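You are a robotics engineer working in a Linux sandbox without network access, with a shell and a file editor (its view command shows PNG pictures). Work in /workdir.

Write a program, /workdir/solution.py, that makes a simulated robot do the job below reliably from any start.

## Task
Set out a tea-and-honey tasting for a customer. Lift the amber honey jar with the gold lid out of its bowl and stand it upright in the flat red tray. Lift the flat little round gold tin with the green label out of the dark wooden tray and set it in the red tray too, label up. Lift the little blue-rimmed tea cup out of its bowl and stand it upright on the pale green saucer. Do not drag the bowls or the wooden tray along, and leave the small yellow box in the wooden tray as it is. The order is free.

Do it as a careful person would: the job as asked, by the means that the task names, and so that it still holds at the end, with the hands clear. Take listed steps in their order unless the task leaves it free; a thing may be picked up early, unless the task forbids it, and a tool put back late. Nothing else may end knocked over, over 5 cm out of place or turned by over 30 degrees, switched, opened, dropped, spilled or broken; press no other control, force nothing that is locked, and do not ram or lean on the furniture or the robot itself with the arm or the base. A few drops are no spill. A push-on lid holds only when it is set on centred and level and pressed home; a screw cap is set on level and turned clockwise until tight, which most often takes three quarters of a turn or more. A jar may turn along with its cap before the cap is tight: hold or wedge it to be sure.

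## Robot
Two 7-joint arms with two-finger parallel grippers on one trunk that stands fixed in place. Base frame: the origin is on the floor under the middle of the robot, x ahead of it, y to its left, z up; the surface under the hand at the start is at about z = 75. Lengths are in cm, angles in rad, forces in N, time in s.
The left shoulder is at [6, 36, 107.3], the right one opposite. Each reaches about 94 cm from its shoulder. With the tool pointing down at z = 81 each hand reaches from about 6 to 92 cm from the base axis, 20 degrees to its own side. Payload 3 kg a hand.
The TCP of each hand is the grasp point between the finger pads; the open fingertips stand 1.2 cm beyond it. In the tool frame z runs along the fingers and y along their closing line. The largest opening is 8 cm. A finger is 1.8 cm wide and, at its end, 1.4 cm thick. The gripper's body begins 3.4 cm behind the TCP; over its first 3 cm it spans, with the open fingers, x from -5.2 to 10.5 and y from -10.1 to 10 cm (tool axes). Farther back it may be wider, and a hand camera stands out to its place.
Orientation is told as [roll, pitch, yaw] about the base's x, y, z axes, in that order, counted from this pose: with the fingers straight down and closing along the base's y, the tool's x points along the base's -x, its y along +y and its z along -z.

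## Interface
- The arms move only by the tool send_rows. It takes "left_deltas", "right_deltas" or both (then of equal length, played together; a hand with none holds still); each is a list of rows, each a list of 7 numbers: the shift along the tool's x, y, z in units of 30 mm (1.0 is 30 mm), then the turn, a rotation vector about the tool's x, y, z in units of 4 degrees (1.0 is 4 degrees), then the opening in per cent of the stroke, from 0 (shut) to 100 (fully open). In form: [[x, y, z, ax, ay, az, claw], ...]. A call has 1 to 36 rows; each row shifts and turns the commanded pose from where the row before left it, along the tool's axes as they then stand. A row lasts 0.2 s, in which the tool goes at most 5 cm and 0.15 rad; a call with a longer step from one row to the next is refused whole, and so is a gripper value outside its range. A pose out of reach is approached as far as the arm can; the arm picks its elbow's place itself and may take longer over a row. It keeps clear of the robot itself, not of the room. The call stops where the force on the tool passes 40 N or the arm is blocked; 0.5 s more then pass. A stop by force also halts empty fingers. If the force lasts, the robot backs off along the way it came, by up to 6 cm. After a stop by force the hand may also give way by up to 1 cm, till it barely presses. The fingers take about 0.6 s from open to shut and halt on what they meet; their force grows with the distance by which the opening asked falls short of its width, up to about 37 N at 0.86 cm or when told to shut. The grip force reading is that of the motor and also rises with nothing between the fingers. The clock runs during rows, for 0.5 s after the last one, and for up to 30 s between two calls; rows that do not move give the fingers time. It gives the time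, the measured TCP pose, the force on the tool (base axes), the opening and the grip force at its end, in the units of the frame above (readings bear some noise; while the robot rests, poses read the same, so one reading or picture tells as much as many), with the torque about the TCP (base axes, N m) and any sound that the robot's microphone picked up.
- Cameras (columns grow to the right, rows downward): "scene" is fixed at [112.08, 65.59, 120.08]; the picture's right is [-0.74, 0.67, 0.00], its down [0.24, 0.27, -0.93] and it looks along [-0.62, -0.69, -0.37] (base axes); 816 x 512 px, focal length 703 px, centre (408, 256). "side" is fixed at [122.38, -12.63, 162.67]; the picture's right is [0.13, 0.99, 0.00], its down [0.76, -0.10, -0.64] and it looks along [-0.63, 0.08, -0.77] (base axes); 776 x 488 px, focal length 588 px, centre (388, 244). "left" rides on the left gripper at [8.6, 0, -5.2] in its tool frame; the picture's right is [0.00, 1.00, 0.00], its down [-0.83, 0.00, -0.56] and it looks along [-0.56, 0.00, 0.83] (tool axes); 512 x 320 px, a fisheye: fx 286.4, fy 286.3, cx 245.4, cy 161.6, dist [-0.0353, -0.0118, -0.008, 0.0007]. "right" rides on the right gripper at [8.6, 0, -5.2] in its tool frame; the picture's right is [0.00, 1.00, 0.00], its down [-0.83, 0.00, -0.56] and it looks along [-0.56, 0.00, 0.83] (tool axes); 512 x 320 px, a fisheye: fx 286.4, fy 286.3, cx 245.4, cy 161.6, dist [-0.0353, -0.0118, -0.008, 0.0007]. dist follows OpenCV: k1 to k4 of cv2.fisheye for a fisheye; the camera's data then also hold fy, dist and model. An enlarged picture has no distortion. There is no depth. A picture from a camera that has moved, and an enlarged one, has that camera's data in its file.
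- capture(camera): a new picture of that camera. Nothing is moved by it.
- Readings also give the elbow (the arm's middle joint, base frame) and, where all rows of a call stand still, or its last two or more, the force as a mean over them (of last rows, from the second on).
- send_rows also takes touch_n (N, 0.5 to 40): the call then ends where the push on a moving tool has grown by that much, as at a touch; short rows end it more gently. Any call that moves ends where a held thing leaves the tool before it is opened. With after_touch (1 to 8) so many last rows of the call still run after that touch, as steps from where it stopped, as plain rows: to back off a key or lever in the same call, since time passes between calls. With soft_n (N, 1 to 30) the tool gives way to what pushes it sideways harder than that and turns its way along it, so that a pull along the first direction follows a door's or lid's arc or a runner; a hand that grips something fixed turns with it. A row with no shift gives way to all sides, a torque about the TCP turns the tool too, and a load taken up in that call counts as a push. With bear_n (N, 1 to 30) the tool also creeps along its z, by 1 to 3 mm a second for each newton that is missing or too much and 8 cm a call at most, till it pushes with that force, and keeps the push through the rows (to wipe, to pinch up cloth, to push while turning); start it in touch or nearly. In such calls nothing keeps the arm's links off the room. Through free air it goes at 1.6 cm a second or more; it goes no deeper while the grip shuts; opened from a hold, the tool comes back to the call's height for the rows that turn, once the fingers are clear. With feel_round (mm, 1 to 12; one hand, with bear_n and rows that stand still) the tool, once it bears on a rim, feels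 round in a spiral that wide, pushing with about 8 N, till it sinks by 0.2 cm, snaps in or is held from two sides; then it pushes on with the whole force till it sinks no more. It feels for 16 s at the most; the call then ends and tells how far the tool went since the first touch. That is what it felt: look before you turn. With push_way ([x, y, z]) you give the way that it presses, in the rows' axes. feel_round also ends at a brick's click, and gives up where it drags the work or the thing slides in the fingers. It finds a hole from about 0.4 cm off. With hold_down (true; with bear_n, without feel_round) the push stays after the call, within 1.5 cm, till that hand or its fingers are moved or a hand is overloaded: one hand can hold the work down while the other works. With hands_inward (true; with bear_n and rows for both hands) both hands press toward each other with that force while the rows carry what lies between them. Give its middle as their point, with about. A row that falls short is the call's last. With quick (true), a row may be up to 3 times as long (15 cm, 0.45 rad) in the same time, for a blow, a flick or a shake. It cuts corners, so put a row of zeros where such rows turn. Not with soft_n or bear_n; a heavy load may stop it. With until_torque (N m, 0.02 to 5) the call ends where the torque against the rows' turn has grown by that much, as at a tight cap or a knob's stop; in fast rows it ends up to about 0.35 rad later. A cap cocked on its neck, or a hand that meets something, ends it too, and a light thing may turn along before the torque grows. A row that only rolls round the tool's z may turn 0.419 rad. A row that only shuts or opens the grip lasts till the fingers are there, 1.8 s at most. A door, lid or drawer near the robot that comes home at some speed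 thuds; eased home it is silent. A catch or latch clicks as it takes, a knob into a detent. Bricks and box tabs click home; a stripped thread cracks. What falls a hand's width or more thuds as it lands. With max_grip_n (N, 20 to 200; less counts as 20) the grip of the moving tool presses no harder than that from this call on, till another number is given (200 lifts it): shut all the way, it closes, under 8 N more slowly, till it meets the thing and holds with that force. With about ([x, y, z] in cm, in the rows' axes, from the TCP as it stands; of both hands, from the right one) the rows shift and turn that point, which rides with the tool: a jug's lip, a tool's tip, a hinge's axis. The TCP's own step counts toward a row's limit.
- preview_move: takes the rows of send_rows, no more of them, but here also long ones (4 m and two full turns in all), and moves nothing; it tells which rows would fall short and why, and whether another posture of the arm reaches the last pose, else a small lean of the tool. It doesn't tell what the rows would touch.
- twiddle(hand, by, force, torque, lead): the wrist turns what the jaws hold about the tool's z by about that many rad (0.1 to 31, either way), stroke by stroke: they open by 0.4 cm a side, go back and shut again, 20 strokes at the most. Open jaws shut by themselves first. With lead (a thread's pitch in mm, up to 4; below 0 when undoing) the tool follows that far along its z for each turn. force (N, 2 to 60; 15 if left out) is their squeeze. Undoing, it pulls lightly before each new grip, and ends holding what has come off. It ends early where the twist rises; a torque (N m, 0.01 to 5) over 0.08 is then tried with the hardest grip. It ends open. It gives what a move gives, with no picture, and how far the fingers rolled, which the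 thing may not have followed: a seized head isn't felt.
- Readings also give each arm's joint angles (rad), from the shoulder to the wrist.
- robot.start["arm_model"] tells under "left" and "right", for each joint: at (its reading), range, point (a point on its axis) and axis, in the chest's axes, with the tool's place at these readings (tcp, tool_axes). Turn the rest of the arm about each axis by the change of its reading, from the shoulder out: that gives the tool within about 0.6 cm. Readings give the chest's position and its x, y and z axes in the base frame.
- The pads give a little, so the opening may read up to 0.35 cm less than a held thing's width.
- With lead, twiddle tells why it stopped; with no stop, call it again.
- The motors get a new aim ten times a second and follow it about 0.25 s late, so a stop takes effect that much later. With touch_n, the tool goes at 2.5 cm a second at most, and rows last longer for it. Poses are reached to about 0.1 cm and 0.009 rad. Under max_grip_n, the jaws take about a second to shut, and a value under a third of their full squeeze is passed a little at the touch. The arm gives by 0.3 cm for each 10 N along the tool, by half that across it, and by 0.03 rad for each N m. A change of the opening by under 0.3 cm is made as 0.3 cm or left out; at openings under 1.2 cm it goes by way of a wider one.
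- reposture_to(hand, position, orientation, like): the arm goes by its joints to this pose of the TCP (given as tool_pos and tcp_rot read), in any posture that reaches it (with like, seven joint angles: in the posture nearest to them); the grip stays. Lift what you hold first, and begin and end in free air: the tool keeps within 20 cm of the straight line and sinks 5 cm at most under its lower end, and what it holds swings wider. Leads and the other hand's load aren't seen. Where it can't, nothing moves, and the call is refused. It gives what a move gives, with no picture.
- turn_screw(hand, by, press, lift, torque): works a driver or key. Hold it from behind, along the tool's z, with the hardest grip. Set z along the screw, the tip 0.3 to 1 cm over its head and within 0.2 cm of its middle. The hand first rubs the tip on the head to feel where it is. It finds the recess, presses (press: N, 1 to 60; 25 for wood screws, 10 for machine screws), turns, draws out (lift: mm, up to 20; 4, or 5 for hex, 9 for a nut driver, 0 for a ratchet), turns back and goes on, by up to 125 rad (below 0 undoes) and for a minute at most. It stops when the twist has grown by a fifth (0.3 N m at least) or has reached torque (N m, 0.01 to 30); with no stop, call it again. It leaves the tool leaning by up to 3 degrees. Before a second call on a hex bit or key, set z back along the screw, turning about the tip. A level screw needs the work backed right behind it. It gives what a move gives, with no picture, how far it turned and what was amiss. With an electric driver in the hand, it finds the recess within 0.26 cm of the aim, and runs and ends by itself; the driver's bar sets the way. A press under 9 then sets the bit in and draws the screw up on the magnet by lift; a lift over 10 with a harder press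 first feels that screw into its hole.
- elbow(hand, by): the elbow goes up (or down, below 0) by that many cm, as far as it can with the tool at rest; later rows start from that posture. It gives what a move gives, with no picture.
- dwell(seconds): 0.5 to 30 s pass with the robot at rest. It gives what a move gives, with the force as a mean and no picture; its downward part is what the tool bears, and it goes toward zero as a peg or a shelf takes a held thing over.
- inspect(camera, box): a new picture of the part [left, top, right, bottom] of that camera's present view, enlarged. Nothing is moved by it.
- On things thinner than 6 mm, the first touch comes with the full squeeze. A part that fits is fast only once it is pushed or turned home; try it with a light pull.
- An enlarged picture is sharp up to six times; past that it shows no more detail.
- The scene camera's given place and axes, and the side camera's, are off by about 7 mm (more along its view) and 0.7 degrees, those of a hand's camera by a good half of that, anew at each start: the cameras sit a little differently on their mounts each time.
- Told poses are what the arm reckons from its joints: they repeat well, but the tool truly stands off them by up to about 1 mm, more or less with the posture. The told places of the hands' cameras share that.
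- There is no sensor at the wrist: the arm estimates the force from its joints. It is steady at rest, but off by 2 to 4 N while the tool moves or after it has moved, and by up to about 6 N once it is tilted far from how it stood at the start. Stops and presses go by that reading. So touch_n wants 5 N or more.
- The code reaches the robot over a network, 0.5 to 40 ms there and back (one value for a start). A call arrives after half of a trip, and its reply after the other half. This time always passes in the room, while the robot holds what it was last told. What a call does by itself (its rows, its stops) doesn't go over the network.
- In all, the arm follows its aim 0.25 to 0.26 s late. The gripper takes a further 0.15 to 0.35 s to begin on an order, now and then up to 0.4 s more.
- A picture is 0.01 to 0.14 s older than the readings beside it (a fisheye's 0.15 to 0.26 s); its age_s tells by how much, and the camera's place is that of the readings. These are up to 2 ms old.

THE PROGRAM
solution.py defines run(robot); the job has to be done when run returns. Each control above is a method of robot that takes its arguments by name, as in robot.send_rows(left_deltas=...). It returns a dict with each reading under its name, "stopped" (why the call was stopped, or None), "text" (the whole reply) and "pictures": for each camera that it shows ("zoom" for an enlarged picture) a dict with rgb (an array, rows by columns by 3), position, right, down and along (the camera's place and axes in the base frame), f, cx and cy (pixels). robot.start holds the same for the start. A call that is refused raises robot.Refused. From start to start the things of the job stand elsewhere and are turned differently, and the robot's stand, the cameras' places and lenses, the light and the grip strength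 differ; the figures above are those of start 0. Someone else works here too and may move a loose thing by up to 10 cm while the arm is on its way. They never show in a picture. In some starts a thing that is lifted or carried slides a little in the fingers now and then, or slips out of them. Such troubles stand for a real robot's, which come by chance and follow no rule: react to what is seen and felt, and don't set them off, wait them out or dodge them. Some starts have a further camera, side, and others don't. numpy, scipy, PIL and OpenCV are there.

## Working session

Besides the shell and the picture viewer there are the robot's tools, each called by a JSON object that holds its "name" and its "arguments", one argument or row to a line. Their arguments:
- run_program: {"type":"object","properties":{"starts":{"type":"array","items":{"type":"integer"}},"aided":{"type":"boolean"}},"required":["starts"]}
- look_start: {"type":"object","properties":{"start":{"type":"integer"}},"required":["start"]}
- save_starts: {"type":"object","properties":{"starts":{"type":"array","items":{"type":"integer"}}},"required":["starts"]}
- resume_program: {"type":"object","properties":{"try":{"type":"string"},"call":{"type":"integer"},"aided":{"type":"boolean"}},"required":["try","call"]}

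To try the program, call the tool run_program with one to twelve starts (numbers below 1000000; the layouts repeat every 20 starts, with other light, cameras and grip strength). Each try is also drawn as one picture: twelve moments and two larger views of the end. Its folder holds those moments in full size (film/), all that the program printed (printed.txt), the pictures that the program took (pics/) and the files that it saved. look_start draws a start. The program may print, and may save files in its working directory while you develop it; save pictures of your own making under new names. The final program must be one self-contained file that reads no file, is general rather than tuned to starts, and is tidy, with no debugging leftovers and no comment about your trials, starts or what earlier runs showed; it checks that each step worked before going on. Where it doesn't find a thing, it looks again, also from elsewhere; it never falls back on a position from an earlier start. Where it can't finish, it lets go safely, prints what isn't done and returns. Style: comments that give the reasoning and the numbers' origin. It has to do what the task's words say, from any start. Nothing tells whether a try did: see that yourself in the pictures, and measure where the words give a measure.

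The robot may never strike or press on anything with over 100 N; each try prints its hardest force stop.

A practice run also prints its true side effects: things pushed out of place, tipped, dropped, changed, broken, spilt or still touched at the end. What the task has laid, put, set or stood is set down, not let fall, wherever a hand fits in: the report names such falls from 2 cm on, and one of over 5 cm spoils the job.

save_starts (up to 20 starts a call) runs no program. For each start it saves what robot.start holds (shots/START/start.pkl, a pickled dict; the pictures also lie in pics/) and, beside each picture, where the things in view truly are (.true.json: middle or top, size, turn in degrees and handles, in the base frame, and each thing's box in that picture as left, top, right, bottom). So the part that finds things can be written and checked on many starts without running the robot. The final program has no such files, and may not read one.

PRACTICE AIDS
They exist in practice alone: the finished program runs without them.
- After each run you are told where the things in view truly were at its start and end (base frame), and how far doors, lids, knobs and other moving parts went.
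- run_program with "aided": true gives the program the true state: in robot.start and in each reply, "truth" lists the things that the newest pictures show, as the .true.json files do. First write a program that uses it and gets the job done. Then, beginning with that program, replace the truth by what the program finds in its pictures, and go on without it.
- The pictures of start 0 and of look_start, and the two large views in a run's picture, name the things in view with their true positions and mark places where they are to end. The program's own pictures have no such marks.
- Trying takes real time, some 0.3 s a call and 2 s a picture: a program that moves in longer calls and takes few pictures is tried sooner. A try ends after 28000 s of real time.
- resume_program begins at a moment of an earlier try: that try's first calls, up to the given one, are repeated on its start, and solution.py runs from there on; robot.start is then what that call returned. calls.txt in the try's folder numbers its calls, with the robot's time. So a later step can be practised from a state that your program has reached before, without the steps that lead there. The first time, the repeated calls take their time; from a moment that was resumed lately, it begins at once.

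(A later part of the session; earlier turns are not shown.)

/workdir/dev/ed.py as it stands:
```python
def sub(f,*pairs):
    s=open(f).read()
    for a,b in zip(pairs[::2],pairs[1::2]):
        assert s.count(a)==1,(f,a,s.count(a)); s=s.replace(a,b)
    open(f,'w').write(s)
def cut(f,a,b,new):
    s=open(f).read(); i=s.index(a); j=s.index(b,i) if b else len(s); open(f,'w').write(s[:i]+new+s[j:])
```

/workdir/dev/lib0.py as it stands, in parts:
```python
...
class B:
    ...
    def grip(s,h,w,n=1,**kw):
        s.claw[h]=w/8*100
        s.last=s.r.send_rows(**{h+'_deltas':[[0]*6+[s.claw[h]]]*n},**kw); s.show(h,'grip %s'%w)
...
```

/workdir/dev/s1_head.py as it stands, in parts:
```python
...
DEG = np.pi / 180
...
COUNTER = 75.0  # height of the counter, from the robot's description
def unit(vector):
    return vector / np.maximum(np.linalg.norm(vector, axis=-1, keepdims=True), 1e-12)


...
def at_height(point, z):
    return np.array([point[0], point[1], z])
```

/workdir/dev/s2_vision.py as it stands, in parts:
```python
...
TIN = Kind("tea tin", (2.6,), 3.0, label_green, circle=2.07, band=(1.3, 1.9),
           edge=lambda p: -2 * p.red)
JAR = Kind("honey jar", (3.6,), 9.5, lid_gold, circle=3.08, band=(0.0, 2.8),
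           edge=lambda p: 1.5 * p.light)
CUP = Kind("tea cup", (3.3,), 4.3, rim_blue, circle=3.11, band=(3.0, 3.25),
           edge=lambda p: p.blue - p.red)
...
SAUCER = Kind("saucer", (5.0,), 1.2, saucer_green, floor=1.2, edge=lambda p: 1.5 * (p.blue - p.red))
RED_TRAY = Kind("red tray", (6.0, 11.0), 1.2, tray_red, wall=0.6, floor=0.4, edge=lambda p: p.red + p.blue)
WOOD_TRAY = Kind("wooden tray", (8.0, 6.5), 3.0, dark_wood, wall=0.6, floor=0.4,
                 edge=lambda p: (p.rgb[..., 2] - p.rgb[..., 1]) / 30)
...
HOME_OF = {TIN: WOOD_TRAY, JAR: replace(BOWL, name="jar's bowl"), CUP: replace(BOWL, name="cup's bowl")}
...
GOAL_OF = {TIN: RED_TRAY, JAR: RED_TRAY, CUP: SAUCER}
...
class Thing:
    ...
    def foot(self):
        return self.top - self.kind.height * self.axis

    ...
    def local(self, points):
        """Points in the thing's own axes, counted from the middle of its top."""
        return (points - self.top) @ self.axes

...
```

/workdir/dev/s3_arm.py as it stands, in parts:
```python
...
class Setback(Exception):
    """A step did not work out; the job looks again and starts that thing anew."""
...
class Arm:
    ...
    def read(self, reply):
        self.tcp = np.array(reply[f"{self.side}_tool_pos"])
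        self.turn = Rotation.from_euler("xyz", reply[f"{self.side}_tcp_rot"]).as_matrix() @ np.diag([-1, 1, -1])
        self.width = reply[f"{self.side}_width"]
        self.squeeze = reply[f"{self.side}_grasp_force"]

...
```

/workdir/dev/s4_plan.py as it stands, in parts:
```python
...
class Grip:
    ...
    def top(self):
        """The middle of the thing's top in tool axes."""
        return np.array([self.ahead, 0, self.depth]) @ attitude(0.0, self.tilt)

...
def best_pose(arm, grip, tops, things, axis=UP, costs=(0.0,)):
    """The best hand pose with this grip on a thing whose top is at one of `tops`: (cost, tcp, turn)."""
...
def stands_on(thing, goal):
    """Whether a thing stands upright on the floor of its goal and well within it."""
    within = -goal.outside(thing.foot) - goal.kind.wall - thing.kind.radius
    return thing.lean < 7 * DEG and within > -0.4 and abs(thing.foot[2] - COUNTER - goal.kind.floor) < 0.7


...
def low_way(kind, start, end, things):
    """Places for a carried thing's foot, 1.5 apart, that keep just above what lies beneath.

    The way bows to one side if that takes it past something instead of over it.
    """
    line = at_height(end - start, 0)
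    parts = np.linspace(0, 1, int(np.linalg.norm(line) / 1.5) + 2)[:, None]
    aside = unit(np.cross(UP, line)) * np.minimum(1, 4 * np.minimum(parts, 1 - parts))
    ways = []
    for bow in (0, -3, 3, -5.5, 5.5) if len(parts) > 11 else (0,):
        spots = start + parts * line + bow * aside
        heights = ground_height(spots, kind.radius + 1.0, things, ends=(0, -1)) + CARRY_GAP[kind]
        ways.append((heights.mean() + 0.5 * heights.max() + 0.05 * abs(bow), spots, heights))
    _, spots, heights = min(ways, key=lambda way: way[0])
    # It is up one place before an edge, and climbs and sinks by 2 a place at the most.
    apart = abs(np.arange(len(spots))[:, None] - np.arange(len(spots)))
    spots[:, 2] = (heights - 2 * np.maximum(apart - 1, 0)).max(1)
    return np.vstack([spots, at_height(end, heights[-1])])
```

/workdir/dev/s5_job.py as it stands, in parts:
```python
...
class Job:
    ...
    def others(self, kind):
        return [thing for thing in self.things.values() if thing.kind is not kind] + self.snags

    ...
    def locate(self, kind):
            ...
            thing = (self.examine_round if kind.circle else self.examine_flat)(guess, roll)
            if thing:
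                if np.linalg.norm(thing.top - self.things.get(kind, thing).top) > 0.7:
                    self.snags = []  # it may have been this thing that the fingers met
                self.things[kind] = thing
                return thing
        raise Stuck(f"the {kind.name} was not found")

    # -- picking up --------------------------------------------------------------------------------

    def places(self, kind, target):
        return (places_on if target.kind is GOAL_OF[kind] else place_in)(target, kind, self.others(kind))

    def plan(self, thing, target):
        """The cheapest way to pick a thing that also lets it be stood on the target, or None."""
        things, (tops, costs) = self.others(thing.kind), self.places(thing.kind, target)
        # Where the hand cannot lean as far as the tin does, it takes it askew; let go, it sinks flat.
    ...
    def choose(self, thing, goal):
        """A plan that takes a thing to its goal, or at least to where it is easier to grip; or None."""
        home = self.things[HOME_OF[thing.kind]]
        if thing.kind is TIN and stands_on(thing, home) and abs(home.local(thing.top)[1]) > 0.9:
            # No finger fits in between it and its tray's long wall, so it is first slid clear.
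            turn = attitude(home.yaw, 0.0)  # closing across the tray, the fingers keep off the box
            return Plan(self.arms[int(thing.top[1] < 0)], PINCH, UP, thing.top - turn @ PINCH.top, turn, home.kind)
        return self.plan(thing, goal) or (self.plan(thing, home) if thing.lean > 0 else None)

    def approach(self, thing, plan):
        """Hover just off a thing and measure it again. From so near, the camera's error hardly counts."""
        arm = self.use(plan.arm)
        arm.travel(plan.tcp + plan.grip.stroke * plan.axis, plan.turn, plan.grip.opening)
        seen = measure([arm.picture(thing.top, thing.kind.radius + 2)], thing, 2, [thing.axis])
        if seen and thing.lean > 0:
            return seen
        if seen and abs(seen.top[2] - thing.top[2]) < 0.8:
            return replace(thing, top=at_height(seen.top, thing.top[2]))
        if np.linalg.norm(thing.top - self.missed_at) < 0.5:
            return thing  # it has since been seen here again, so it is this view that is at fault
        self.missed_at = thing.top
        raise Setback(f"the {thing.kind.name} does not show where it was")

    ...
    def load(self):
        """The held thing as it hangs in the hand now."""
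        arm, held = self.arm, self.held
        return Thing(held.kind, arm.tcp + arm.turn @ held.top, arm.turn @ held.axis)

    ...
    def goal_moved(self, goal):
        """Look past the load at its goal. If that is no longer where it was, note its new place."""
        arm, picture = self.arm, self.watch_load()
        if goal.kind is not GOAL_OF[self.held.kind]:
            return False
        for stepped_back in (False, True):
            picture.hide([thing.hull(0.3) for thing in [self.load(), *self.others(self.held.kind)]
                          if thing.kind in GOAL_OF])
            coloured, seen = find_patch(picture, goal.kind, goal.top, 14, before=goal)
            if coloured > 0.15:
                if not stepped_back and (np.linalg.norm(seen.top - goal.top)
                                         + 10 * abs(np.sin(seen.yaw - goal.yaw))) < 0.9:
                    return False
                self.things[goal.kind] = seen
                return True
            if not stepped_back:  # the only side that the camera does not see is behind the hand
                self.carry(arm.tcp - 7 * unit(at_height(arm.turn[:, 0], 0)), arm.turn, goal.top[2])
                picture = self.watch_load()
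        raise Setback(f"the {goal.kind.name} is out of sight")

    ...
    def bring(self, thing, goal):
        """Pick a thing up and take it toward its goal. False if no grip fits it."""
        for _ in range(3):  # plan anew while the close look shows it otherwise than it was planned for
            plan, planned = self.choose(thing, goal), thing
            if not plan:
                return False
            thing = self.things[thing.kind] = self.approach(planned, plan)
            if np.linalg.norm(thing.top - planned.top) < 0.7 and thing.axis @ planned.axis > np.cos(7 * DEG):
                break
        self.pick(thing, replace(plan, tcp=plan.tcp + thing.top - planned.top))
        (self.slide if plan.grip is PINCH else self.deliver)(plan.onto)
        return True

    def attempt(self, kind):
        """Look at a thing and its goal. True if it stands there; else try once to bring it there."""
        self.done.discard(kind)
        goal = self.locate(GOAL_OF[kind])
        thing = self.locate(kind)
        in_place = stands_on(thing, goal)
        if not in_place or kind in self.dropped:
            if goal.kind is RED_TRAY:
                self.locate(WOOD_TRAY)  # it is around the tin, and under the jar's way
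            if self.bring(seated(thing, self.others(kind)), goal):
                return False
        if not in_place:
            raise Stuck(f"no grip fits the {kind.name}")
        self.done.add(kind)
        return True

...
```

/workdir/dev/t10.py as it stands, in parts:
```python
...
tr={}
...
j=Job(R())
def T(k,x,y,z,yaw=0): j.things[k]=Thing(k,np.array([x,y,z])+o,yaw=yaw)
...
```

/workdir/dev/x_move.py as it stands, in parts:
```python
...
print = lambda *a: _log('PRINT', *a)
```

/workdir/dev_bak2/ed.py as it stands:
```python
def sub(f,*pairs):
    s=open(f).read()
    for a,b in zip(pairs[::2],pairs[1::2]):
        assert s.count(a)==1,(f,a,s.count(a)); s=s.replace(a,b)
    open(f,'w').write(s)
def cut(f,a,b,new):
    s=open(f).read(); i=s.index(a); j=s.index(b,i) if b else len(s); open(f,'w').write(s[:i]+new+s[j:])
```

{"name": "run_program", "arguments": {
  "starts": [1,17,16,15],
  "aided": true
}}

```text
start 1: the program ran to its end; ended at 231 s after 174 calls; force stops 0; side effects: none; picture: runs/023_start1/film.png
truly, at the start (base frame, cm): honey jar middle [74.0, 39.3, 81.6], turned -90.0 degrees; void card tray bed top [74.0, 0.0, 75.4], turned -90.0 degrees; sample tea tin middle [70.0, 22.3, 76.9], turned -90.0 degrees; tea cup middle [71.0, -20.7, 77.8], turned -90.0 degrees; saucer middle [70.6, -54.7, 75.6], turned -80.0 degrees; tea sample box middle [77.3, 22.3, 77.6], turned -90.0 degrees; tea bowl middle [71.0, -20.7, 77.9], turned -90.0 degrees; tin tray middle [74.0, 22.3, 76.5], turned -90.0 degrees; void card tray middle [74.0, 0.0, 75.6], turned -90.0 degrees; weighing bowl middle [95.0, -36.0, 77.6], turned -90.0 degrees
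truly, at the end (base frame, cm): honey jar middle [74.2, 5.2, 80.1], turned -122.0 degrees; void card tray bed top [74.0, 0.0, 75.4], turned -90.0 degrees; sample tea tin middle [74.3, -3.1, 76.9], turned -112.0 degrees; tea cup middle [70.8, -54.5, 78.3], turned -118.0 degrees; saucer middle [70.6, -54.7, 75.6], turned -80.0 degrees; tea sample box middle [77.3, 22.3, 77.6], turned -90.0 degrees; tea bowl middle [74.0, 39.3, 77.9], turned -90.0 degrees
truly, parts that move: open gift box front flap turns from 0 (shut) to 170 (open) degrees: 100 at the start, 100 to 100 on the way, 100 at the end; open gift box rear flap turns from 0 (shut) to 170 (open) degrees: 100 at the start, 100 to 100 on the way, 100 at the end; air conditioner remote minus key slides from 0 (shut) to 2 (open) mm: -0 at the start, -0 to -0 on the way, -0 at the end; air conditioner remote plus key slides from 0 (shut) to 2 (open) mm: -0 at the start, -0 to -0 on the way, -0 at the end; tea scale tare key slides from 0 (shut) to 2 (open) mm: -0 at the start, -0 to -0 on the way, -0 at the end; air conditioner remote power key slides from 0 (shut) to 2 (open) mm: -0 at the start, -0 to -0 on the way, -0 at the end

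start 17: the program ran to its end; ended at 255 s after 187 calls; force stops 0; side effects: none; picture: runs/023_start17/film.png
truly, at the start (base frame, cm): honey jar middle [74.0, 34.3, 81.6], turned -90.0 degrees; void card tray bed top [74.0, -5.0, 75.4], turned -90.0 degrees; sample tea tin middle [70.0, 17.3, 76.9], turned -90.0 degrees; tea cup middle [71.0, -25.7, 77.8], turned -90.0 degrees; saucer middle [66.7, -47.8, 75.6], turned -3.0 degrees; tea sample box middle [77.3, 17.3, 77.6], turned -90.0 degrees; tea bowl middle [71.0, -25.7, 77.9], turned -90.0 degrees; tin tray middle [74.0, 17.3, 76.5], turned -90.0 degrees; tea bowl middle [74.0, 34.3, 77.9], turned -90.0 degrees; void card tray middle [74.0, -5.0, 75.6], turned -90.0 degrees
truly, at the end (base frame, cm): honey jar middle [74.0, 0.3, 80.1], turned -120.0 degrees; void card tray bed top [74.0, -5.0, 75.4], turned -90.0 degrees; sample tea tin middle [74.1, -7.9, 76.9], turned -111.0 degrees; tea cup middle [66.8, -48.2, 78.3], turned -107.0 degrees; saucer middle [66.7, -47.8, 75.6], turned -3.0 degrees; tea sample box middle [77.3, 17.3, 77.6], turned -90.0 degrees; tea bowl middle [74.0, 34.3, 77.9], turned -90.0 degrees; tea bowl middle [71.0, -25.7, 77.9], turned -90.0 degrees
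truly, parts that move: open gift box front flap turns from 0 (shut) to 170 (open) degrees: 100 at the start, 100 to 100 on the way, 100 at the end; open gift box rear flap turns from 0 (shut) to 170 (open) degrees: 100 at the start, 100 to 100 on the way, 100 at the end; air conditioner remote minus key slides from 0 (shut) to 2 (open) mm: -0 at the start, -0 to -0 on the way, -0 at the end; tea scale tare key slides from 0 (shut) to 2 (open) mm: -0 at the start, -0 to -0 on the way, -0 at the end; air conditioner remote plus key slides from 0 (shut) to 2 (open) mm: -0 at the start, -0 to -0 on the way, -0 at the end; air conditioner remote power key slides from 0 (shut) to 2 (open) mm: -0 at the start, -0 to -0 on the way, -0 at the end

start 16: the program ran to its end; ended at 271 s after 189 calls; force stops 0; side effects: none; picture: runs/023_start16/film.png
truly, at the start (base frame, cm): honey jar middle [74.0, 34.3, 81.6], turned -90.0 degrees; void card tray bed top [74.0, -5.0, 75.4], turned -90.0 degrees; sample tea tin middle [70.0, 17.3, 76.9], turned -90.0 degrees; tea cup middle [71.0, -25.7, 77.8], turned -90.0 degrees; saucer middle [75.4, -60.6, 75.6], turned -31.0 degrees; tea sample box middle [77.3, 17.3, 77.6], turned -90.0 degrees; tin tray middle [74.0, 17.3, 76.5], turned -90.0 degrees; tea bowl middle [74.0, 34.3, 77.9], turned -90.0 degrees; tea bowl middle [71.0, -25.7, 77.9], turned -90.0 degrees; open gift box front flap middle [96.2, 12.0, 91.2], turned to 100.0 degrees (shut 0.0, open 170.0); void card tray middle [74.0, -5.0, 75.6], turned -90.0 degrees; tea box sleeve middle [92.0, 35.0, 75.1], turned -92.0 degrees
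truly, at the end (base frame, cm): honey jar middle [74.4, 0.2, 80.1], turned -120.0 degrees; void card tray bed top [74.0, -5.0, 75.4], turned -90.0 degrees; sample tea tin middle [74.1, -8.0, 76.9], turned -111.0 degrees; tea cup middle [75.4, -60.5, 78.3], turned -115.0 degrees; saucer middle [75.4, -60.6, 75.6], turned -31.0 degrees; tea sample box middle [77.3, 17.3, 77.6], turned -90.0 degrees; tea bowl middle [74.1, 34.3, 77.9], turned -90.0 degrees; tea bowl middle [71.0, -25.7, 77.9], turned -90.0 degrees
truly, parts that move: open gift box front flap turns from 0 (shut) to 170 (open) degrees: 100 at the start, 100 to 100 on the way, 100 at the end; open gift box rear flap turns from 0 (shut) to 170 (open) degrees: 100 at the start, 100 to 100 on the way, 100 at the end; air conditioner remote minus key slides from 0 (shut) to 2 (open) mm: -0 at the start, -0 to -0 on the way, -0 at the end; tea scale tare key slides from 0 (shut) to 2 (open) mm: -0 at the start, -0 to -0 on the way, -0 at the end; air conditioner remote plus key slides from 0 (shut) to 2 (open) mm: -0 at the start, -0 to -0 on the way, -0 at the end; air conditioner remote power key slides from 0 (shut) to 2 (open) mm: -0 at the start, -0 to -0 on the way, -0 at the end

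start 15: the program ran to its end; ended at 268 s after 190 calls; force stops 0; side effects: none; picture: runs/023_start15/film.png
truly, at the start (base frame, cm): honey jar middle [74.0, 34.3, 81.6], turned -90.0 degrees; void card tray bed top [74.0, -5.0, 75.4], turned -90.0 degrees; sample tea tin middle [70.0, 17.3, 76.9], turned -90.0 degrees; tea cup middle [71.0, -25.7, 77.8], turned -90.0 degrees; saucer middle [73.0, -56.9, 75.6], turned 28.0 degrees; tea sample box middle [77.3, 17.3, 77.6], turned -90.0 degrees; tea bowl middle [74.0, 34.3, 77.9], turned -90.0 degrees; tin tray middle [74.0, 17.3, 76.5], turned -90.0 degrees; tea bowl middle [71.0, -25.7, 77.9], turned -90.0 degrees; open gift box front flap middle [96.2, 12.0, 91.2], turned to 100.0 degrees (shut 0.0, open 170.0); tea box sleeve middle [92.0, 35.0, 75.1], turned -92.0 degrees; void card tray middle [74.0, -5.0, 75.6], turned -90.0 degrees
truly, at the end (base frame, cm): honey jar middle [74.4, 0.3, 80.1], turned -126.0 degrees; void card tray bed top [74.0, -5.0, 75.4], turned -90.0 degrees; sample tea tin middle [74.1, -8.5, 76.9], turned -111.0 degrees; tea cup middle [73.3, -56.5, 78.3], turned -113.0 degrees; saucer middle [73.0, -56.9, 75.6], turned 28.0 degrees; tea sample box middle [77.3, 17.3, 77.6], turned -90.0 degrees; tea bowl middle [74.1, 34.3, 77.9], turned -90.0 degrees; tea bowl middle [71.0, -25.7, 77.9], turned -90.0 degrees
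truly, parts that move: open gift box front flap turns from 0 (shut) to 170 (open) degrees: 100 at the start, 100 to 100 on the way, 100 at the end; open gift box rear flap turns from 0 (shut) to 170 (open) degrees: 100 at the start, 100 to 100 on the way, 100 at the end; air conditioner remote minus key slides from 0 (shut) to 2 (open) mm: -0 at the start, -0 to -0 on the way, -0 at the end; tea scale tare key slides from 0 (shut) to 2 (open) mm: -0 at the start, -0 to -0 on the way, -0 at the end; air conditioner remote plus key slides from 0 (shut) to 2 (open) mm: -0 at the start, -0 to -0 on the way, -0 at the end; air conditioner remote power key slides from 0 (shut) to 2 (open) mm: -0 at the start, -0 to -0 on the way, -0 at the end; date coder power dial turns from 0 (shut) to 70 (open) degrees: 0 at the start, 0 to 0 on the way, 0 at the end
```

```bash
cd /workdir; for s in 1 17 16 15; do echo "== $s"; grep -h "FAKE\|PRINT\|^_g \|^release\|passed its\|left the tool" runs/023_start$s/log.txt | sed 's/_g *<[a-z ]*\(\[[^]]*\]\).*-> \(.\).*/\1\2/; s/  */ /g; s/ 76.2 *//' | cut -c1-90 | tr '\n' ';'; echo; done
```

```text
== 1
FAKE tea tin (-4, 0) 0;[70.14 -0.02]T;[74.26 -0.02]F;[74.26 -0.02]F;release ;FAKE honey jar (7, 0) 1;[81.17 -0.05]F;[81.17 -0.05]T;[74.33 -0.85]T;[74.17 -0.05]F;[74.17 -0.05]F;release ;FAKE tea cup (9, 0) 0;[ 79.81 -54.54]T;[ 70.77 -54.54]F;[ 70.77 -54.54]F;release ;
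== 17
FAKE tea tin (8, 0) 1;PRINT Looking again, as there is no place for the tea tin within reach.;[74.12 17.31 78. ]F;[74.12 17.31 78. ]F;release ;[74.26 -4.96]F;[74.26 -4.96]F;release ;FAKE honey jar (-4, 0) 0;[70.16 -4.98]T;[73.76 -4.98]F;[73.76 -4.98]F;release ;FAKE tea cup (0, -9) 1;[ 66.78 -56.77]F;[ 66.78 -56.77]T;[ 66.78 -48.09]F;[ 66.78 -48.09]F;release ;
== 16
FAKE tea tin (0, 3) 0;[74.28 -1.9]T;[74.16 -4.86]F;[74.16 -4.86]F;release ;FAKE honey jar (4, -3) 1;PRINT Looking again, as there is no place for the honey jar within reach.;_g <jar's bowl [74.15 34.44 80.9 ] lean 0@0 yaw 0> -> False (0.0s);_g <jar's bowl [74.15 34.44 80.9 ] lean 0@0 yaw 0> -> False (0.0s);_g <jar's bowl [74.15 34.44 80.9 ] lean 0@0 yaw 0> -> False (0.0s);release ;[74.29 -5.02]F;[74.29 -5.02]F;release ;FAKE tea cup (-7, 6) 0;[ 68.5 -54.73]T;[ 75.42 -60.61]F;[ 75.42 -60.61]F;release ;
== 15
FAKE tea tin (5, 2) 1;[79.3 -3.09]F;[79.3 -3.09]T;[74.1 -5.49]F;[74.1 -5.49]F;release ;FAKE honey jar (0, -3) 0;PRINT Looking again, as there is no place for the honey jar within reach.;_g <jar's bowl [74.26 34.32 80.9 ] lean 0@0 yaw 0> -> False (0.0s);_g <jar's bowl [74.26 34.32 80.9 ] lean 0@0 yaw 0> -> False (0.0s);_g <jar's bowl [74.26 34.32 80.9 ] lean 0@0 yaw 0> -> False (0.0s);release ;[74.33 -5.14]F;[74.33 -5.14]F;release ;FAKE tea cup (6, 7) 1;[ 79.1 -49.79]F;[ 79.1 -49.79]T;[ 73.26 -56.47]F;[ 73.26 -56.47]F;release ;
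```

```bash
cd /workdir/dev; python - <<'E'
from ed import *
sub('s5_job.py','''                self.things[goal.kind] = seen
''','''                for thing in self.others(self.held.kind):
                    if thing.kind in GOAL_OF and stands_on(thing, goal):  # it has gone along
                        thing.top = seen.top + seen.axes @ goal.local(thing.top)
                self.things[goal.kind] = seen
''','''                break
        return True

    def release''','''                break
        if self.load().foot[2] > floor + 2:  # in its narrow bowl, the jar stands 1.2 high
            raise Setback(f"something is in the way under the {self.held.kind.name}")
        return True

    def release''',
'''    # -- picking up ---''','''    def note(self, kind):
        """Look for something that the hand merely has to keep clear of."""
        try:
            self.locate(kind)
        except (Setback, Stuck) as trouble:
            print(f"Going on, though {trouble}.")

    # -- picking up ---''',
'''            try:
                self.locate(kind)
            except (Setback, Stuck) as trouble:
                print(f"Going on, though {trouble}.")
        # The job''','''            self.note(kind)
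        # The job''',
'''            if goal.kind is RED_TRAY:
                self.locate(WOOD_TRAY)  # it is around the tin, and under the jar's way
''','''            if goal.kind is RED_TRAY:  # what stands in it already, and the tray that lies on the way
                for other in [*self.done - {CUP}, WOOD_TRAY]:
                    self.note(other)
''',
'''        home = self.things[HOME_OF[thing.kind]]
        if thing.kind is TIN and stands''','''        home = self.things.get(HOME_OF[thing.kind])
        if not home:
            return None
        if thing.kind is TIN and stands''',
'if seen and abs(seen.top[2] - thing.top[2]) < 0.8:','if seen and np.linalg.norm(seen.top - thing.top) < 0.8:',
'''        for _ in range(3):  # plan anew while the close look shows it otherwise than it was planned for''','''        for _ in range(3):  # plan anew if the close look shows it to lean otherwise''',
'planned.top) < 0.7 and','planned.top) < 0.8 and')
sub('s4_plan.py','''        ways.append((heights.mean() + 0.5 * heights.max() + 0.05 * abs(bow), spots, heights))
''','''        exposure = np.linalg.norm(np.diff(spots, axis=0), axis=1) @ (heights[1:] - COUNTER)  # length times height
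        ways.append((exposure + 15 * heights.max() + 0.5 * abs(bow), spots, heights))
''')
E
cat > t13.py <<'E'
exec(open('t10.py').read().split('for x,y in')[0])
def pr(tag,th,goal):
    p=j.plan(th,goal)
    if not p: print(' ',tag,'NONE'); return
    tops,costs=j.places(th.kind,goal); c,tcp,turn=best_pose(p.arm,p.grip,tops,j.others(th.kind),costs=costs); end=tcp+turn@p.grip.top
    w=low_way(th.kind,th.top,end,j.others(th.kind)); m=w[len(w)//2]; bow=np.cross(unit(at_height(end-th.top,0)),m-th.top)[2]
    print(' ',tag,p.arm.side[0],'t%.0f'%(p.grip.tilt/DEG),(end-goal.top)[:2].round(1),'h%.0f'%(np.arctan2(turn[1,0],turn[0,0])/DEG),'bow %.0f'%bow,end=';')
T(TIN,70,17.3,78.4); pr('tin',j.things[TIN],j.things[RED_TRAY])
T(TIN,74,-8,78.4); pr('jar',j.things[JAR],j.things[RED_TRAY])
T(TIN,70,17.3,78.4);T(JAR,74,.25,84.9); pr('tin2',j.things[TIN],j.things[RED_TRAY])
j.things[SAUCER]=Thing(SAUCER,np.r_[tr['saucer']['centre'][:2],76.2]); pr('cup',j.things[CUP],j.things[SAUCER]); print()
E
for s in 0 1 2 3 6 8 9 10 11 18 19; do python t13.py $s | tr '\n' ' ' | sed 's/  */ /g'; echo; done
```

```text
0 [0. 0. 0.] tin l t20 [ 0. -3.] h-33 bow -3; jar l t5 [0. 5.2] h-28 bow -6; tin2 l t15 [ 0. -5.2] h-54 bow -5; cup r t10 [0. 0.] h-10 bow -0; 
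1 [0. 5. 0.] tin l t15 [ 0. -3.] h-30 bow -3; jar l t5 [0. 5.2] h-24 bow -6; tin2 l t25 [-0.8 -3.8] h29 bow -5; cup r t10 [0. 0.] h-16 bow 0; 
2 [5. 5. 0.] tin l t25 [ 0. -3.] h-28 bow -3; jar l t5 [0. 5.2] h-23 bow -6; tin2 l t25 [-2.2 -3. ] h21 bow -6; cup r t10 [0. 0.] h-13 bow 0; 
3 [5. 5. 0.] tin l t25 [ 0. -3.] h-28 bow -3; jar l t5 [0. 5.2] h-23 bow -6; tin2 l t25 [-2.2 -3. ] h21 bow -6; cup r t10 [0. 0.] h-1 bow -0; 
6 [0. 5. 0.] tin l t15 [ 0. -3.] h-30 bow -3; jar l t5 [0. 5.2] h-24 bow -6; tin2 l t25 [-0.8 -3.8] h29 bow -5; cup r t10 [0. 0.] h-6 bow -0; 
8 [ 0. -4.9 0. ] tin l t25 [ 0. -3.] h-36 bow -3; jar l t5 [0. 5.2] h-31 bow -6; tin2 l t25 [-2.2 -3. ] h23 bow -6; cup r t10 [0. 0.] h-14 bow -0; 
9 [0. 0. 0.] tin l t20 [ 0. -3.] h-33 bow -3; jar l t5 [0. 5.2] h-28 bow -6; tin2 l t15 [ 0. -5.2] h-54 bow -5; cup r t10 [0. 0.] h-12 bow 0; 
10 [0. 5. 0.] tin l t15 [ 0. -3.] h-30 bow -3; jar l t5 [0. 5.2] h-24 bow -6; tin2 l t25 [-0.8 -3.8] h29 bow -5; cup r t10 [0. 0.] h-12 bow 0; 
11 [0. 0. 0.] tin l t20 [ 0. -3.] h-33 bow -3; jar l t5 [0. 5.2] h-28 bow -6; tin2 l t15 [ 0. -5.2] h-54 bow -5; cup r t10 [0. 0.] h-12 bow 0; 
18 [5. 0.1 0. ] tin l t25 [ 0. -3.] h-31 bow -3; jar l t10 [0. 5.2] h-26 bow -6; tin2 l t25 [-2.2 -3. ] h18 bow -6; cup r t10 [0. 0.] h-22 bow -0; 
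19 [-5. -5. 0.] tin l t15 [ 0. -3.] h-38 bow -3; jar l t5 [0. 5.2] h-33 bow -6; tin2 l t15 [ 0. -5.2] h-59 bow -5; cup r t10 [0. 0.] h-21 bow 0; 
```

```bash
cd /workdir/dev; cat mk.sh; ./mk.sh final; wc /workdir/solution.py; sed -n 1,420p /workdir/solution.py
```

```text
#!/bin/bash
# mk.sh [extra files]: build solution.py with the debug wrapper; mk.sh final: without
cd /workdir/dev; if [ "$1" = final ]; then cat s[0-9]_*.py > ../solution.py; else cat s[0-9]_*.py dbg.py "$@" > ../solution.py; fi; python -m py_compile ../solution.py; wc -l ../solution.py
1253 ../solution.py
 1253  8117 63601 /workdir/solution.py
"""Set out a tea-and-honey tasting: jar and tin into the red tray, cup onto the saucer.

Everything is found with the hand cameras, which are first calibrated on their own finger pads.
Each thing then goes through the same loop: look, plan a grip that suits both the pick and the
set-down, look again from just above, grip, carry low, set down by touch, and look whether it
stands where it should. Whatever goes amiss on the way (a thing moved, a slip) only sends the
loop back to looking. Lengths are in cm, angles in rad, forces in N, places in the base frame.
"""
from dataclasses import dataclass, replace
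from itertools import product
from typing import Callable

import cv2
import numpy as np
from scipy.ndimage import gaussian_filter1d
from scipy.optimize import least_squares
from scipy.spatial.transform import Rotation

DEG = np.pi / 180
UP = np.array([0.0, 0.0, 1.0])
COUNTER = 75.0  # height of the counter, from the robot's description


def unit(vector):
    return vector / np.maximum(np.linalg.norm(vector, axis=-1, keepdims=True), 1e-12)


def level(angle):
    """Horizontal unit vector(s) at this angle from the x axis."""
    return np.stack([np.cos(angle), np.sin(angle), np.zeros_like(angle)], -1)


def lean_of(axis):
    return np.arctan2(np.hypot(axis[0], axis[1]), axis[2])


def tipped(axis):
    """The shortest rotation that takes the vertical to this axis."""
    return Rotation.from_rotvec(unit(np.cross(UP, axis)) * lean_of(axis)).as_matrix()


def at_height(point, z):
    return np.array([point[0], point[1], z])


# ------------------------------------------------------------------------------------------------
# Pictures and colours
# ------------------------------------------------------------------------------------------------

# Each camera is white-balanced so that the counter gets this colour; porcelain is then neutral.
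COUNTER_RGB = np.array([170.0, 150.0, 105.0])


class Picture:
    """A hand camera's picture with its corrected place. Hidden pixels are NaN."""

    def __init__(self, shot, shift=0.0, gains=(1.0, 1.0, 1.0), hiders=()):
        self.shot = shot
        self.place = np.asarray(shot["position"], float) + shift
        self.axes = np.array([shot["right"], shot["down"], shot["along"]], float)
        # One ceiling for all channels keeps glare white; the +4 calms the ratios in the dark.
        rgb = np.minimum(shot["rgb"] * np.asarray(gains), 255 * min(gains)).astype(np.float32)
        self.rgb = cv2.GaussianBlur(rgb, (0, 0), 1.0) + 4
        self.hide(hiders)

    def hide(self, hiders):
        """Mask the outline of each set of points."""
        hidden = np.zeros(self.rgb.shape[:2], np.uint8)
        for points in hiders:
            corners = np.clip(self.project(points), -3000, 3000).astype(np.int32)
            cv2.fillConvexPoly(hidden, cv2.convexHull(corners), 1)
        self.rgb[hidden > 0] = np.nan
        self.light = self.rgb.mean(2) / np.float32(COUNTER_RGB.mean())  # 1 on the counter
        self.red = np.log(self.rgb[..., 0] / self.rgb[..., 1])          # +0.12 on the counter
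        self.blue = np.log(self.rgb[..., 2] / self.rgb[..., 1])         # -0.35 on the counter

    def project(self, points):
        shot = self.shot
        ray = (points - self.place) @ self.axes.T
        if shot.get("model") == "fisheye":
            angle = np.arctan2(np.hypot(ray[..., 0], ray[..., 1]), ray[..., 2])
            square = np.minimum(angle, 1.2) ** 2  # the lens polynomial folds back outside the picture
            radius = angle * (1 + square * np.polyval(np.asarray(shot["dist"])[::-1], square))
            flat = unit(ray[..., :2]) * radius[..., None]
        else:
            flat = ray[..., :2] / np.maximum(ray[..., 2:], 1e-2)
        return flat * [shot["f"], shot.get("fy", shot["f"])] + [shot["cx"], shot["cy"]]

    def sample(self, image, points):
        """The image's values where a 2-D array of points appears; NaN where it is not seen."""
        pixels = self.project(points).astype(np.float32)
        return cv2.remap(image.astype(np.float32), pixels, None, cv2.INTER_LINEAR,
                         borderValue=(np.nan,) * 4)


def over(value, limit, softness=0.08):
    """A soft threshold, from 0 below the limit to 1 above it."""
    return np.clip((value - limit) / softness + 0.5, 0, 1)


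# Each limit lies about midway between a material's measured (red, blue) and its neighbours'.
def label_green(p):  # (-0.52, -0.15)
    return over(-p.red, 0.3, 0.15)


def rim_blue(p):  # (-0.23, +0.32), much paler in a blurred picture
    return over(p.blue - p.red, 0.2, 0.2) * over(p.blue, 0.03)


def saucer_green(p):  # (-0.15, -0.08)
    return over(-p.red, 0.07, 0.05) * over(p.red, -0.32) * over(-p.blue, -0.06) * over(p.blue, -0.26)


def tray_red(p):  # (+0.67, 0)
    return over(p.red, 0.38) * over(p.blue, -0.25)


def bare_counter(p):  # (+0.12, -0.35)
    return (over(-p.blue, 0.2) * over(p.blue, -0.6) * over(p.red, 0.0, 0.05) * over(-p.red, -0.3)
            * over(p.light, 0.55, 0.15))


def dark_wood(p):  # half as light as the counter, and greyer where the lamps gleam on it
    return (over(-p.light, -0.8, 0.15) * over(p.rgb[..., 2] - p.rgb[..., 0], -42, 12)
            * over(p.red, -0.1))


def box_yellow(p):  # (+0.05, -0.8), or washed out by glare
    return np.maximum(over(-p.blue, 0.55), over(p.light, 1.4, 0.2)) * over(p.light, 0.7, 0.2)


def lid_gold(p):  # (+0.04, -0.5); glare may wash out a part of it
    return (np.maximum(over(-p.blue, 0.36, 0.2), 0.6 * over(p.light, 1.4, 0.2)) * over(p.light, 0.22)
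            * over(-abs(p.red), -0.25))


# ------------------------------------------------------------------------------------------------
# The things
# ------------------------------------------------------------------------------------------------

@dataclass(frozen=True, eq=False)
class Kind:
    """Size and looks of one sort of thing, measured on the things themselves."""
    name: str
    half: tuple            # (radius,) if round, else half of the length and of the width
    height: float
    colour: Callable = None
    wall: float = 0.0      # a vessel's wall thickness ...
    floor: float = 0.0     # ... and the height of its floor
    circle: float = 0.0    # radius of the circle on top by which a round thing is located
    band: tuple = ()       # radii between which its colour shows
    edge: Callable = None  # an image that falls off, or for a thin rim peaks, at that circle

    @property
    def radius(self):
        return float(np.linalg.norm(self.half))


TIN = Kind("tea tin", (2.6,), 3.0, label_green, circle=2.07, band=(1.3, 1.9),
           edge=lambda p: -2 * p.red)
JAR = Kind("honey jar", (3.6,), 9.5, lid_gold, circle=3.08, band=(0.0, 2.8),
           edge=lambda p: 1.5 * p.light)
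CUP = Kind("tea cup", (3.3,), 4.3, rim_blue, circle=3.11, band=(3.0, 3.25),
           edge=lambda p: p.blue - p.red)
BOWL = Kind("bowl", (5.6,), 5.9, wall=1.3, floor=0.7)
SAUCER = Kind("saucer", (5.0,), 1.2, saucer_green, floor=1.2, edge=lambda p: 1.5 * (p.blue - p.red))
RED_TRAY = Kind("red tray", (6.0, 11.0), 1.2, tray_red, wall=0.6, floor=0.4, edge=lambda p: p.red + p.blue)
WOOD_TRAY = Kind("wooden tray", (8.0, 6.5), 3.0, dark_wood, wall=0.6, floor=0.4,
                 edge=lambda p: (p.rgb[..., 2] - p.rgb[..., 1]) / 30)
BOX = Kind("yellow box", (3.75, 3.0), 4.5, box_yellow)
SNAG = Kind("something that a fingertip met", (0.3,), 1.0)

HOME_OF = {TIN: WOOD_TRAY, JAR: replace(BOWL, name="jar's bowl"), CUP: replace(BOWL, name="cup's bowl")}
# The flat tin goes first: once the tall jar is in the tray, it is in the way of the wide hand.
GOAL_OF = {TIN: RED_TRAY, JAR: RED_TRAY, CUP: SAUCER}


@dataclass(eq=False)
class Thing:
    kind: Kind
    top: np.ndarray          # the middle of its top
    axis: np.ndarray = None  # from its foot to its top
    yaw: float = 0.0

    def __post_init__(self):
        self.axis = UP if self.axis is None else self.axis

    @property
    def foot(self):
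        return self.top - self.kind.height * self.axis

    @property
    def lean(self):
        return lean_of(self.axis)

    @property
    def axes(self):
        return tipped(self.axis) @ Rotation.from_euler("z", self.yaw).as_matrix()

    def hull(self, margin=0.0):
        """Points on the top and bottom edges of a round thing."""
        ring = (self.kind.radius + margin) * level(np.arange(0, 360, 15) * DEG) @ self.axes.T
        return np.concatenate([self.top + ring, self.foot + ring])

    def local(self, points):
        """Points in the thing's own axes, counted from the middle of its top."""
        return (points - self.top) @ self.axes

    def outside(self, points):
        """How far the points lie outside its outline; negative inside."""
        flat, half = self.local(points)[..., :2], self.kind.half
        if len(half) == 1:
            return np.linalg.norm(flat, axis=-1) - half[0]
        beyond = abs(flat) - half
        return np.linalg.norm(np.maximum(beyond, 0), axis=-1) + np.minimum(beyond.max(-1), 0)

    def gap(self, points):
        """How far the points keep from it. All below it counts as solid, as hands come from above."""
        kind, side, above = self.kind, self.outside(points), self.local(points)[..., 2]
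        gap = np.maximum(side, above)
        if kind.wall:
            gap = np.maximum(gap, np.minimum(-side - kind.wall, above + kind.height - kind.floor))
        return gap


# ------------------------------------------------------------------------------------------------
# Finding things in pictures
# ------------------------------------------------------------------------------------------------

GOOD_FIT = 0.65  # a true fit has about 0.9 of its outline on an edge, a false one under 0.5


def grid(centre, span, cell, axes=np.eye(3)):
    """A square of points about the centre: rows along the first axis, columns along the second."""
    steps = np.arange(-round(span / cell), round(span / cell) + 1) * cell
    return centre + steps[:, None, None] * axes[:, 0] + steps[None, :, None] * axes[:, 1]


def correlate(values, kernel):
    return cv2.filter2D(np.nan_to_num(values).astype(np.float32), -1, kernel.astype(np.float32),
                        borderType=cv2.BORDER_CONSTANT)


def find_patch(picture, kind, near, span, before=None):
    """Locate a thing of one plain colour, whose top is at the height of `near`.

    Its outline is laid so as to cover as much of its colour, and as little of the ground around
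    it, as can be. What is hidden or glaring counts for neither, and what that leaves open is kept
    as it was `before`. Returns the share of the thing that shows its colour, and the thing.
    """
    ground = dark_wood if kind is BOX else bare_counter
    images = np.dstack([kind.colour(picture), ground(picture)])
    # Its sides show in a slanting view; the mean of the top's and the foot's plan allows for them.
    depths = (0.0,) if kind in (BOX, SAUCER) else (0.0, kind.height)
    found = Thing(kind, near)
    for cell, reach, turns in ((0.4, span, np.arange(-90, 90, 6)), (0.12, 0.7, np.arange(-4, 5))):
        points = grid(found.top, reach + kind.radius, cell)
        plan = np.mean([picture.sample(images, points - depth * UP) for depth in depths], 0)
        penalty = 1e3 * (abs(points - found.top).max(-1) > reach)
        if before:
            penalty = penalty + 0.5 * np.linalg.norm(points - before.top, axis=-1)
        options = []
        for yaw in found.yaw + turns * DEG if len(kind.half) == 2 else [0.0]:
            shape = over(-Thing(kind, 0 * UP, yaw=yaw).outside(grid(0 * UP, kind.radius, cell)), 0, cell)
            score = correlate(plan[..., 0] - 0.7 * plan[..., 1], shape) * cell ** 2 - penalty
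            options.append((score.max(), points.reshape(-1, 3)[score.argmax()], yaw))
        _, top, yaw = max(options, key=lambda option: option[0])
        found = Thing(kind, top, yaw=yaw)
    own, other = np.nan_to_num(plan[found.outside(points) < 0]).mean(0)
    return own if other < 0.5 * own else 0.0, found


def guess_circles(picture, kind, near, span, axis=UP, count=1):
    """Likely places of a round thing's top in the plane through `near`, as (score, thing).

    The score is the share of its circle along which an edge runs, times the share of its band
    that has the right colour.
    """
    cell = 0.16
    points = grid(near, span + kind.circle, cell, tipped(axis))
    plan = picture.sample(np.dstack([np.log(picture.light), picture.red, picture.blue,
                                     kind.colour(picture)]), points)
    slope = np.gradient(cv2.GaussianBlur(plan[..., :3], (0, 0), 0.7), axis=(0, 1))
    # Squared as complex numbers, rising and falling edges add up instead of cancelling.
    edges = np.nan_to_num((slope[0] + 1j * slope[1]) ** 2).sum(-1)
    edges /= abs(edges) + 0.03 ** 2
    offsets = grid(0 * UP, kind.circle + 0.5, cell) @ [1, 1j, 0]
    ring = np.exp(-0.5 * ((abs(offsets) - kind.circle) / 0.16) ** 2)
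    ring = ring / ring.sum() * np.exp(2j * np.angle(offsets))
    band = (abs(offsets) >= kind.band[0]) & (abs(offsets) <= kind.band[1])
    score = ((correlate(edges.real, ring.real) + correlate(edges.imag, ring.imag))
             * correlate(plan[..., 3], band / band.sum()))
    guesses = []
    for _ in range(count):
        top = points.reshape(-1, 3)[score.argmax()]
        guesses.append((float(score.max()), Thing(kind, top, axis)))
        score[np.linalg.norm(points - top, axis=-1) < kind.radius] = -1
    return guesses


def centred(picture, guess, span):
    """The guess shifted onto the middle of the nearest blot of its colour, however that is slanted."""
    cell = 0.2
    points = grid(guess.top, span, cell)
    blot = np.exp(-0.5 * (np.linalg.norm(grid(0 * UP, 5, cell), axis=-1) / guess.kind.circle) ** 2)
    score = correlate(picture.sample(guess.kind.colour(picture), points), blot) * cell ** 2
    return replace(guess, top=points.reshape(-1, 3)[score.argmax()]) if score.max() > 1 else guess


def trace_edge(picture, image, points, outward, tangent, reach, ridge=False, innermost=True):
    """Seek an edge within `reach` of each point of an outline.

    Returns a function that tells how far such points lie off the edge (cm), and each edge's
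    strength: the fall of the image there, or the ridge's height; NaN where it is hidden.
    """
    cell = 0.02
    steps = np.arange(-reach - 0.2, reach + 0.21, cell)
    profile = picture.sample(image, points[:, None] + outward[:, None] * steps[:, None])
    if ridge:
        response = (gaussian_filter1d(profile, 3, mode="nearest")
                    - gaussian_filter1d(profile, 12, mode="nearest", truncate=1.5))
    else:
        response = -5 * gaussian_filter1d(profile, 2, order=1, mode="nearest")
    hidden = np.isnan(response[:, len(steps) // 2])
    response = np.nan_to_num(response) * (abs(steps) <= reach)
    # Inside a label or lid nothing varies, so its own edge is the first; stronger ones may lie beyond.
    peaks = (response >= np.roll(response, -1, 1)) & (response >= 0.4 * response.max(1, keepdims=True))
    best = peaks.argmax(1) if innermost else response.argmax(1)
    strength = np.where(hidden, np.nan, response[np.arange(len(points)), best])
    seen = picture.project(points + outward * steps[best, None])
    across = unit(picture.project(points + 0.01 * tangent) - picture.project(points))[:, ::-1] * [1, -1]
    across *= np.linalg.norm(points - picture.place, axis=1, keepdims=True) / picture.shot["f"]
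    return lambda moved: ((picture.project(moved) - seen) * across).sum(1), strength


def outline(thing):
    """Points along the line on its top by which a thing is located, and the outward direction at each."""
    kind = thing.kind
    if len(kind.half) == 1:
        outward = level(np.arange(0, 360, 6) * DEG)
        points = (kind.circle or kind.radius) * outward
    else:
        outward = level(np.repeat([0, 90, 180, 270], 15) * DEG)
        along = np.tile(np.linspace(-0.9, 0.9, 15), 4)[:, None] * np.cross(UP, outward)
        points = (outward + along) * [*kind.half, 0]
    return thing.top + points @ thing.axes.T, outward @ thing.axes.T


def fit_outline(pictures, guess, may_lean=False):
    """Fit a thing's outline to the edges in one picture or two.

    A circle's apparent size gives its distance. A flat thing's height is known, and its size may
    vary instead, as the light counter bleeds over its edge in a blurred view. Two pictures have to
    agree on the lean, but may differ a little on the place, as the camera is slightly askew.
    Returns the thing and the least share of its visible outline that lies on a clear edge.
    """
    kind, flat = guess.kind, not guess.kind.circle

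    def placed(values):
        shift, lean, yaw, apart = values[:3], values[3:5], values[5], values[6:]
        thing = Thing(kind, guess.top + shift * [1, 1, not flat],
                      unit(guess.axis + may_lean * guess.axes[:, :2] @ lean),
                      guess.yaw + yaw * (len(kind.half) == 2))
        points, outward = outline(thing)
        points += flat * shift[2] * outward
        return thing, [points] if len(pictures) == 1 else [points - apart, points + apart], outward

    def misses(values):
        return [off(points - sunk)[strength > 0.06] for points, (off, sunk, strength) in zip(placed(values)[1], traces)]

    values, scale = np.zeros(9), 2.5 if flat else 1.0  # flat things are seen in the coarser wide view
    stiffness = np.array([0.01, 0.01, 0.2 if flat else 0.01, 0.01, 0.01, 0.01, 0.1, 0.1, 0.1])
    for reach in scale * np.array([0.5, 0.25, 0.15]):
        thing, outlines, outward = placed(values)
        traces = []
        for picture, points in zip(pictures, outlines):
            # Where its side faces the camera, a flat thing ends at its foot ...
            facing = (unit(picture.place - points) * outward).sum(1)
            sunk = flat * (facing > 0)[:, None] * kind.height * UP
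            off, strength = trace_edge(picture, kind.edge(picture), points - sunk, outward,
                                       np.cross(thing.axis, outward), reach, kind is CUP, kind in (TIN, JAR))
            if kind is JAR:  # ... and the lid's gold goes on down its skirt
                strength[facing > 0.1] = np.nan
            traces.append((off, sunk, strength))
        values = least_squares(lambda v: np.concatenate([*misses(v), stiffness * v]), values,
                               loss="cauchy", f_scale=reach / 4).x
    return placed(values)[0], min((abs(miss) < 0.06 * scale).sum() / max(np.isfinite(strength).sum(), len(strength) / 2)
                                  for miss, (_, _, strength) in zip(misses(values), traces))


def measure(pictures, guess, span, axes):
    """The round thing within `span` of the guess, with about one of these axes; else None."""
    kind = guess.kind
    guesses = [found for picture in pictures for axis in axes for depth in (-1.3, 0, 1.3)
               for found in guess_circles(picture, kind, guess.top + depth * unit(guess.top - picture.place),
                                          span, axis)]
    guesses.sort(key=lambda found: -found[0])
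    best, best_share = None, GOOD_FIT
    for score, start in guesses[:2 + len(axes) // 3]:
        if score < 0.1:
            break
        thing, share = fit_outline(pictures, start, may_lean=True)
        if thing.lean < 4 * DEG:  # within the fit's own error
            thing = fit_outline(pictures, replace(thing, axis=UP))[0]
            share += 0.05  # of two like fits, the upright one is the likelier
        if share > best_share and -1.5 < thing.hull()[:, 2].min() - COUNTER < 5.5:
            best, best_share = thing, share
    return best


def sag(picture, thing):
    """How far a held tin or jar hangs below where it is thought to be, or None.

    Going down its side that faces the camera, the colour of its top ends at a known depth.
    """
    toward = thing.local(picture.place)
    if np.hypot(toward[0], toward[1]) - thing.kind.circle < 0.3 * toward[2]:
        return None  # too steep a view to show that side
    spokes = level(np.arctan2(toward[1], toward[0]) + np.linspace(-0.4, 0.4, 15)) @ tipped(thing.axis).T
    depths = np.arange(-0.8, 4.0, 0.05)
```

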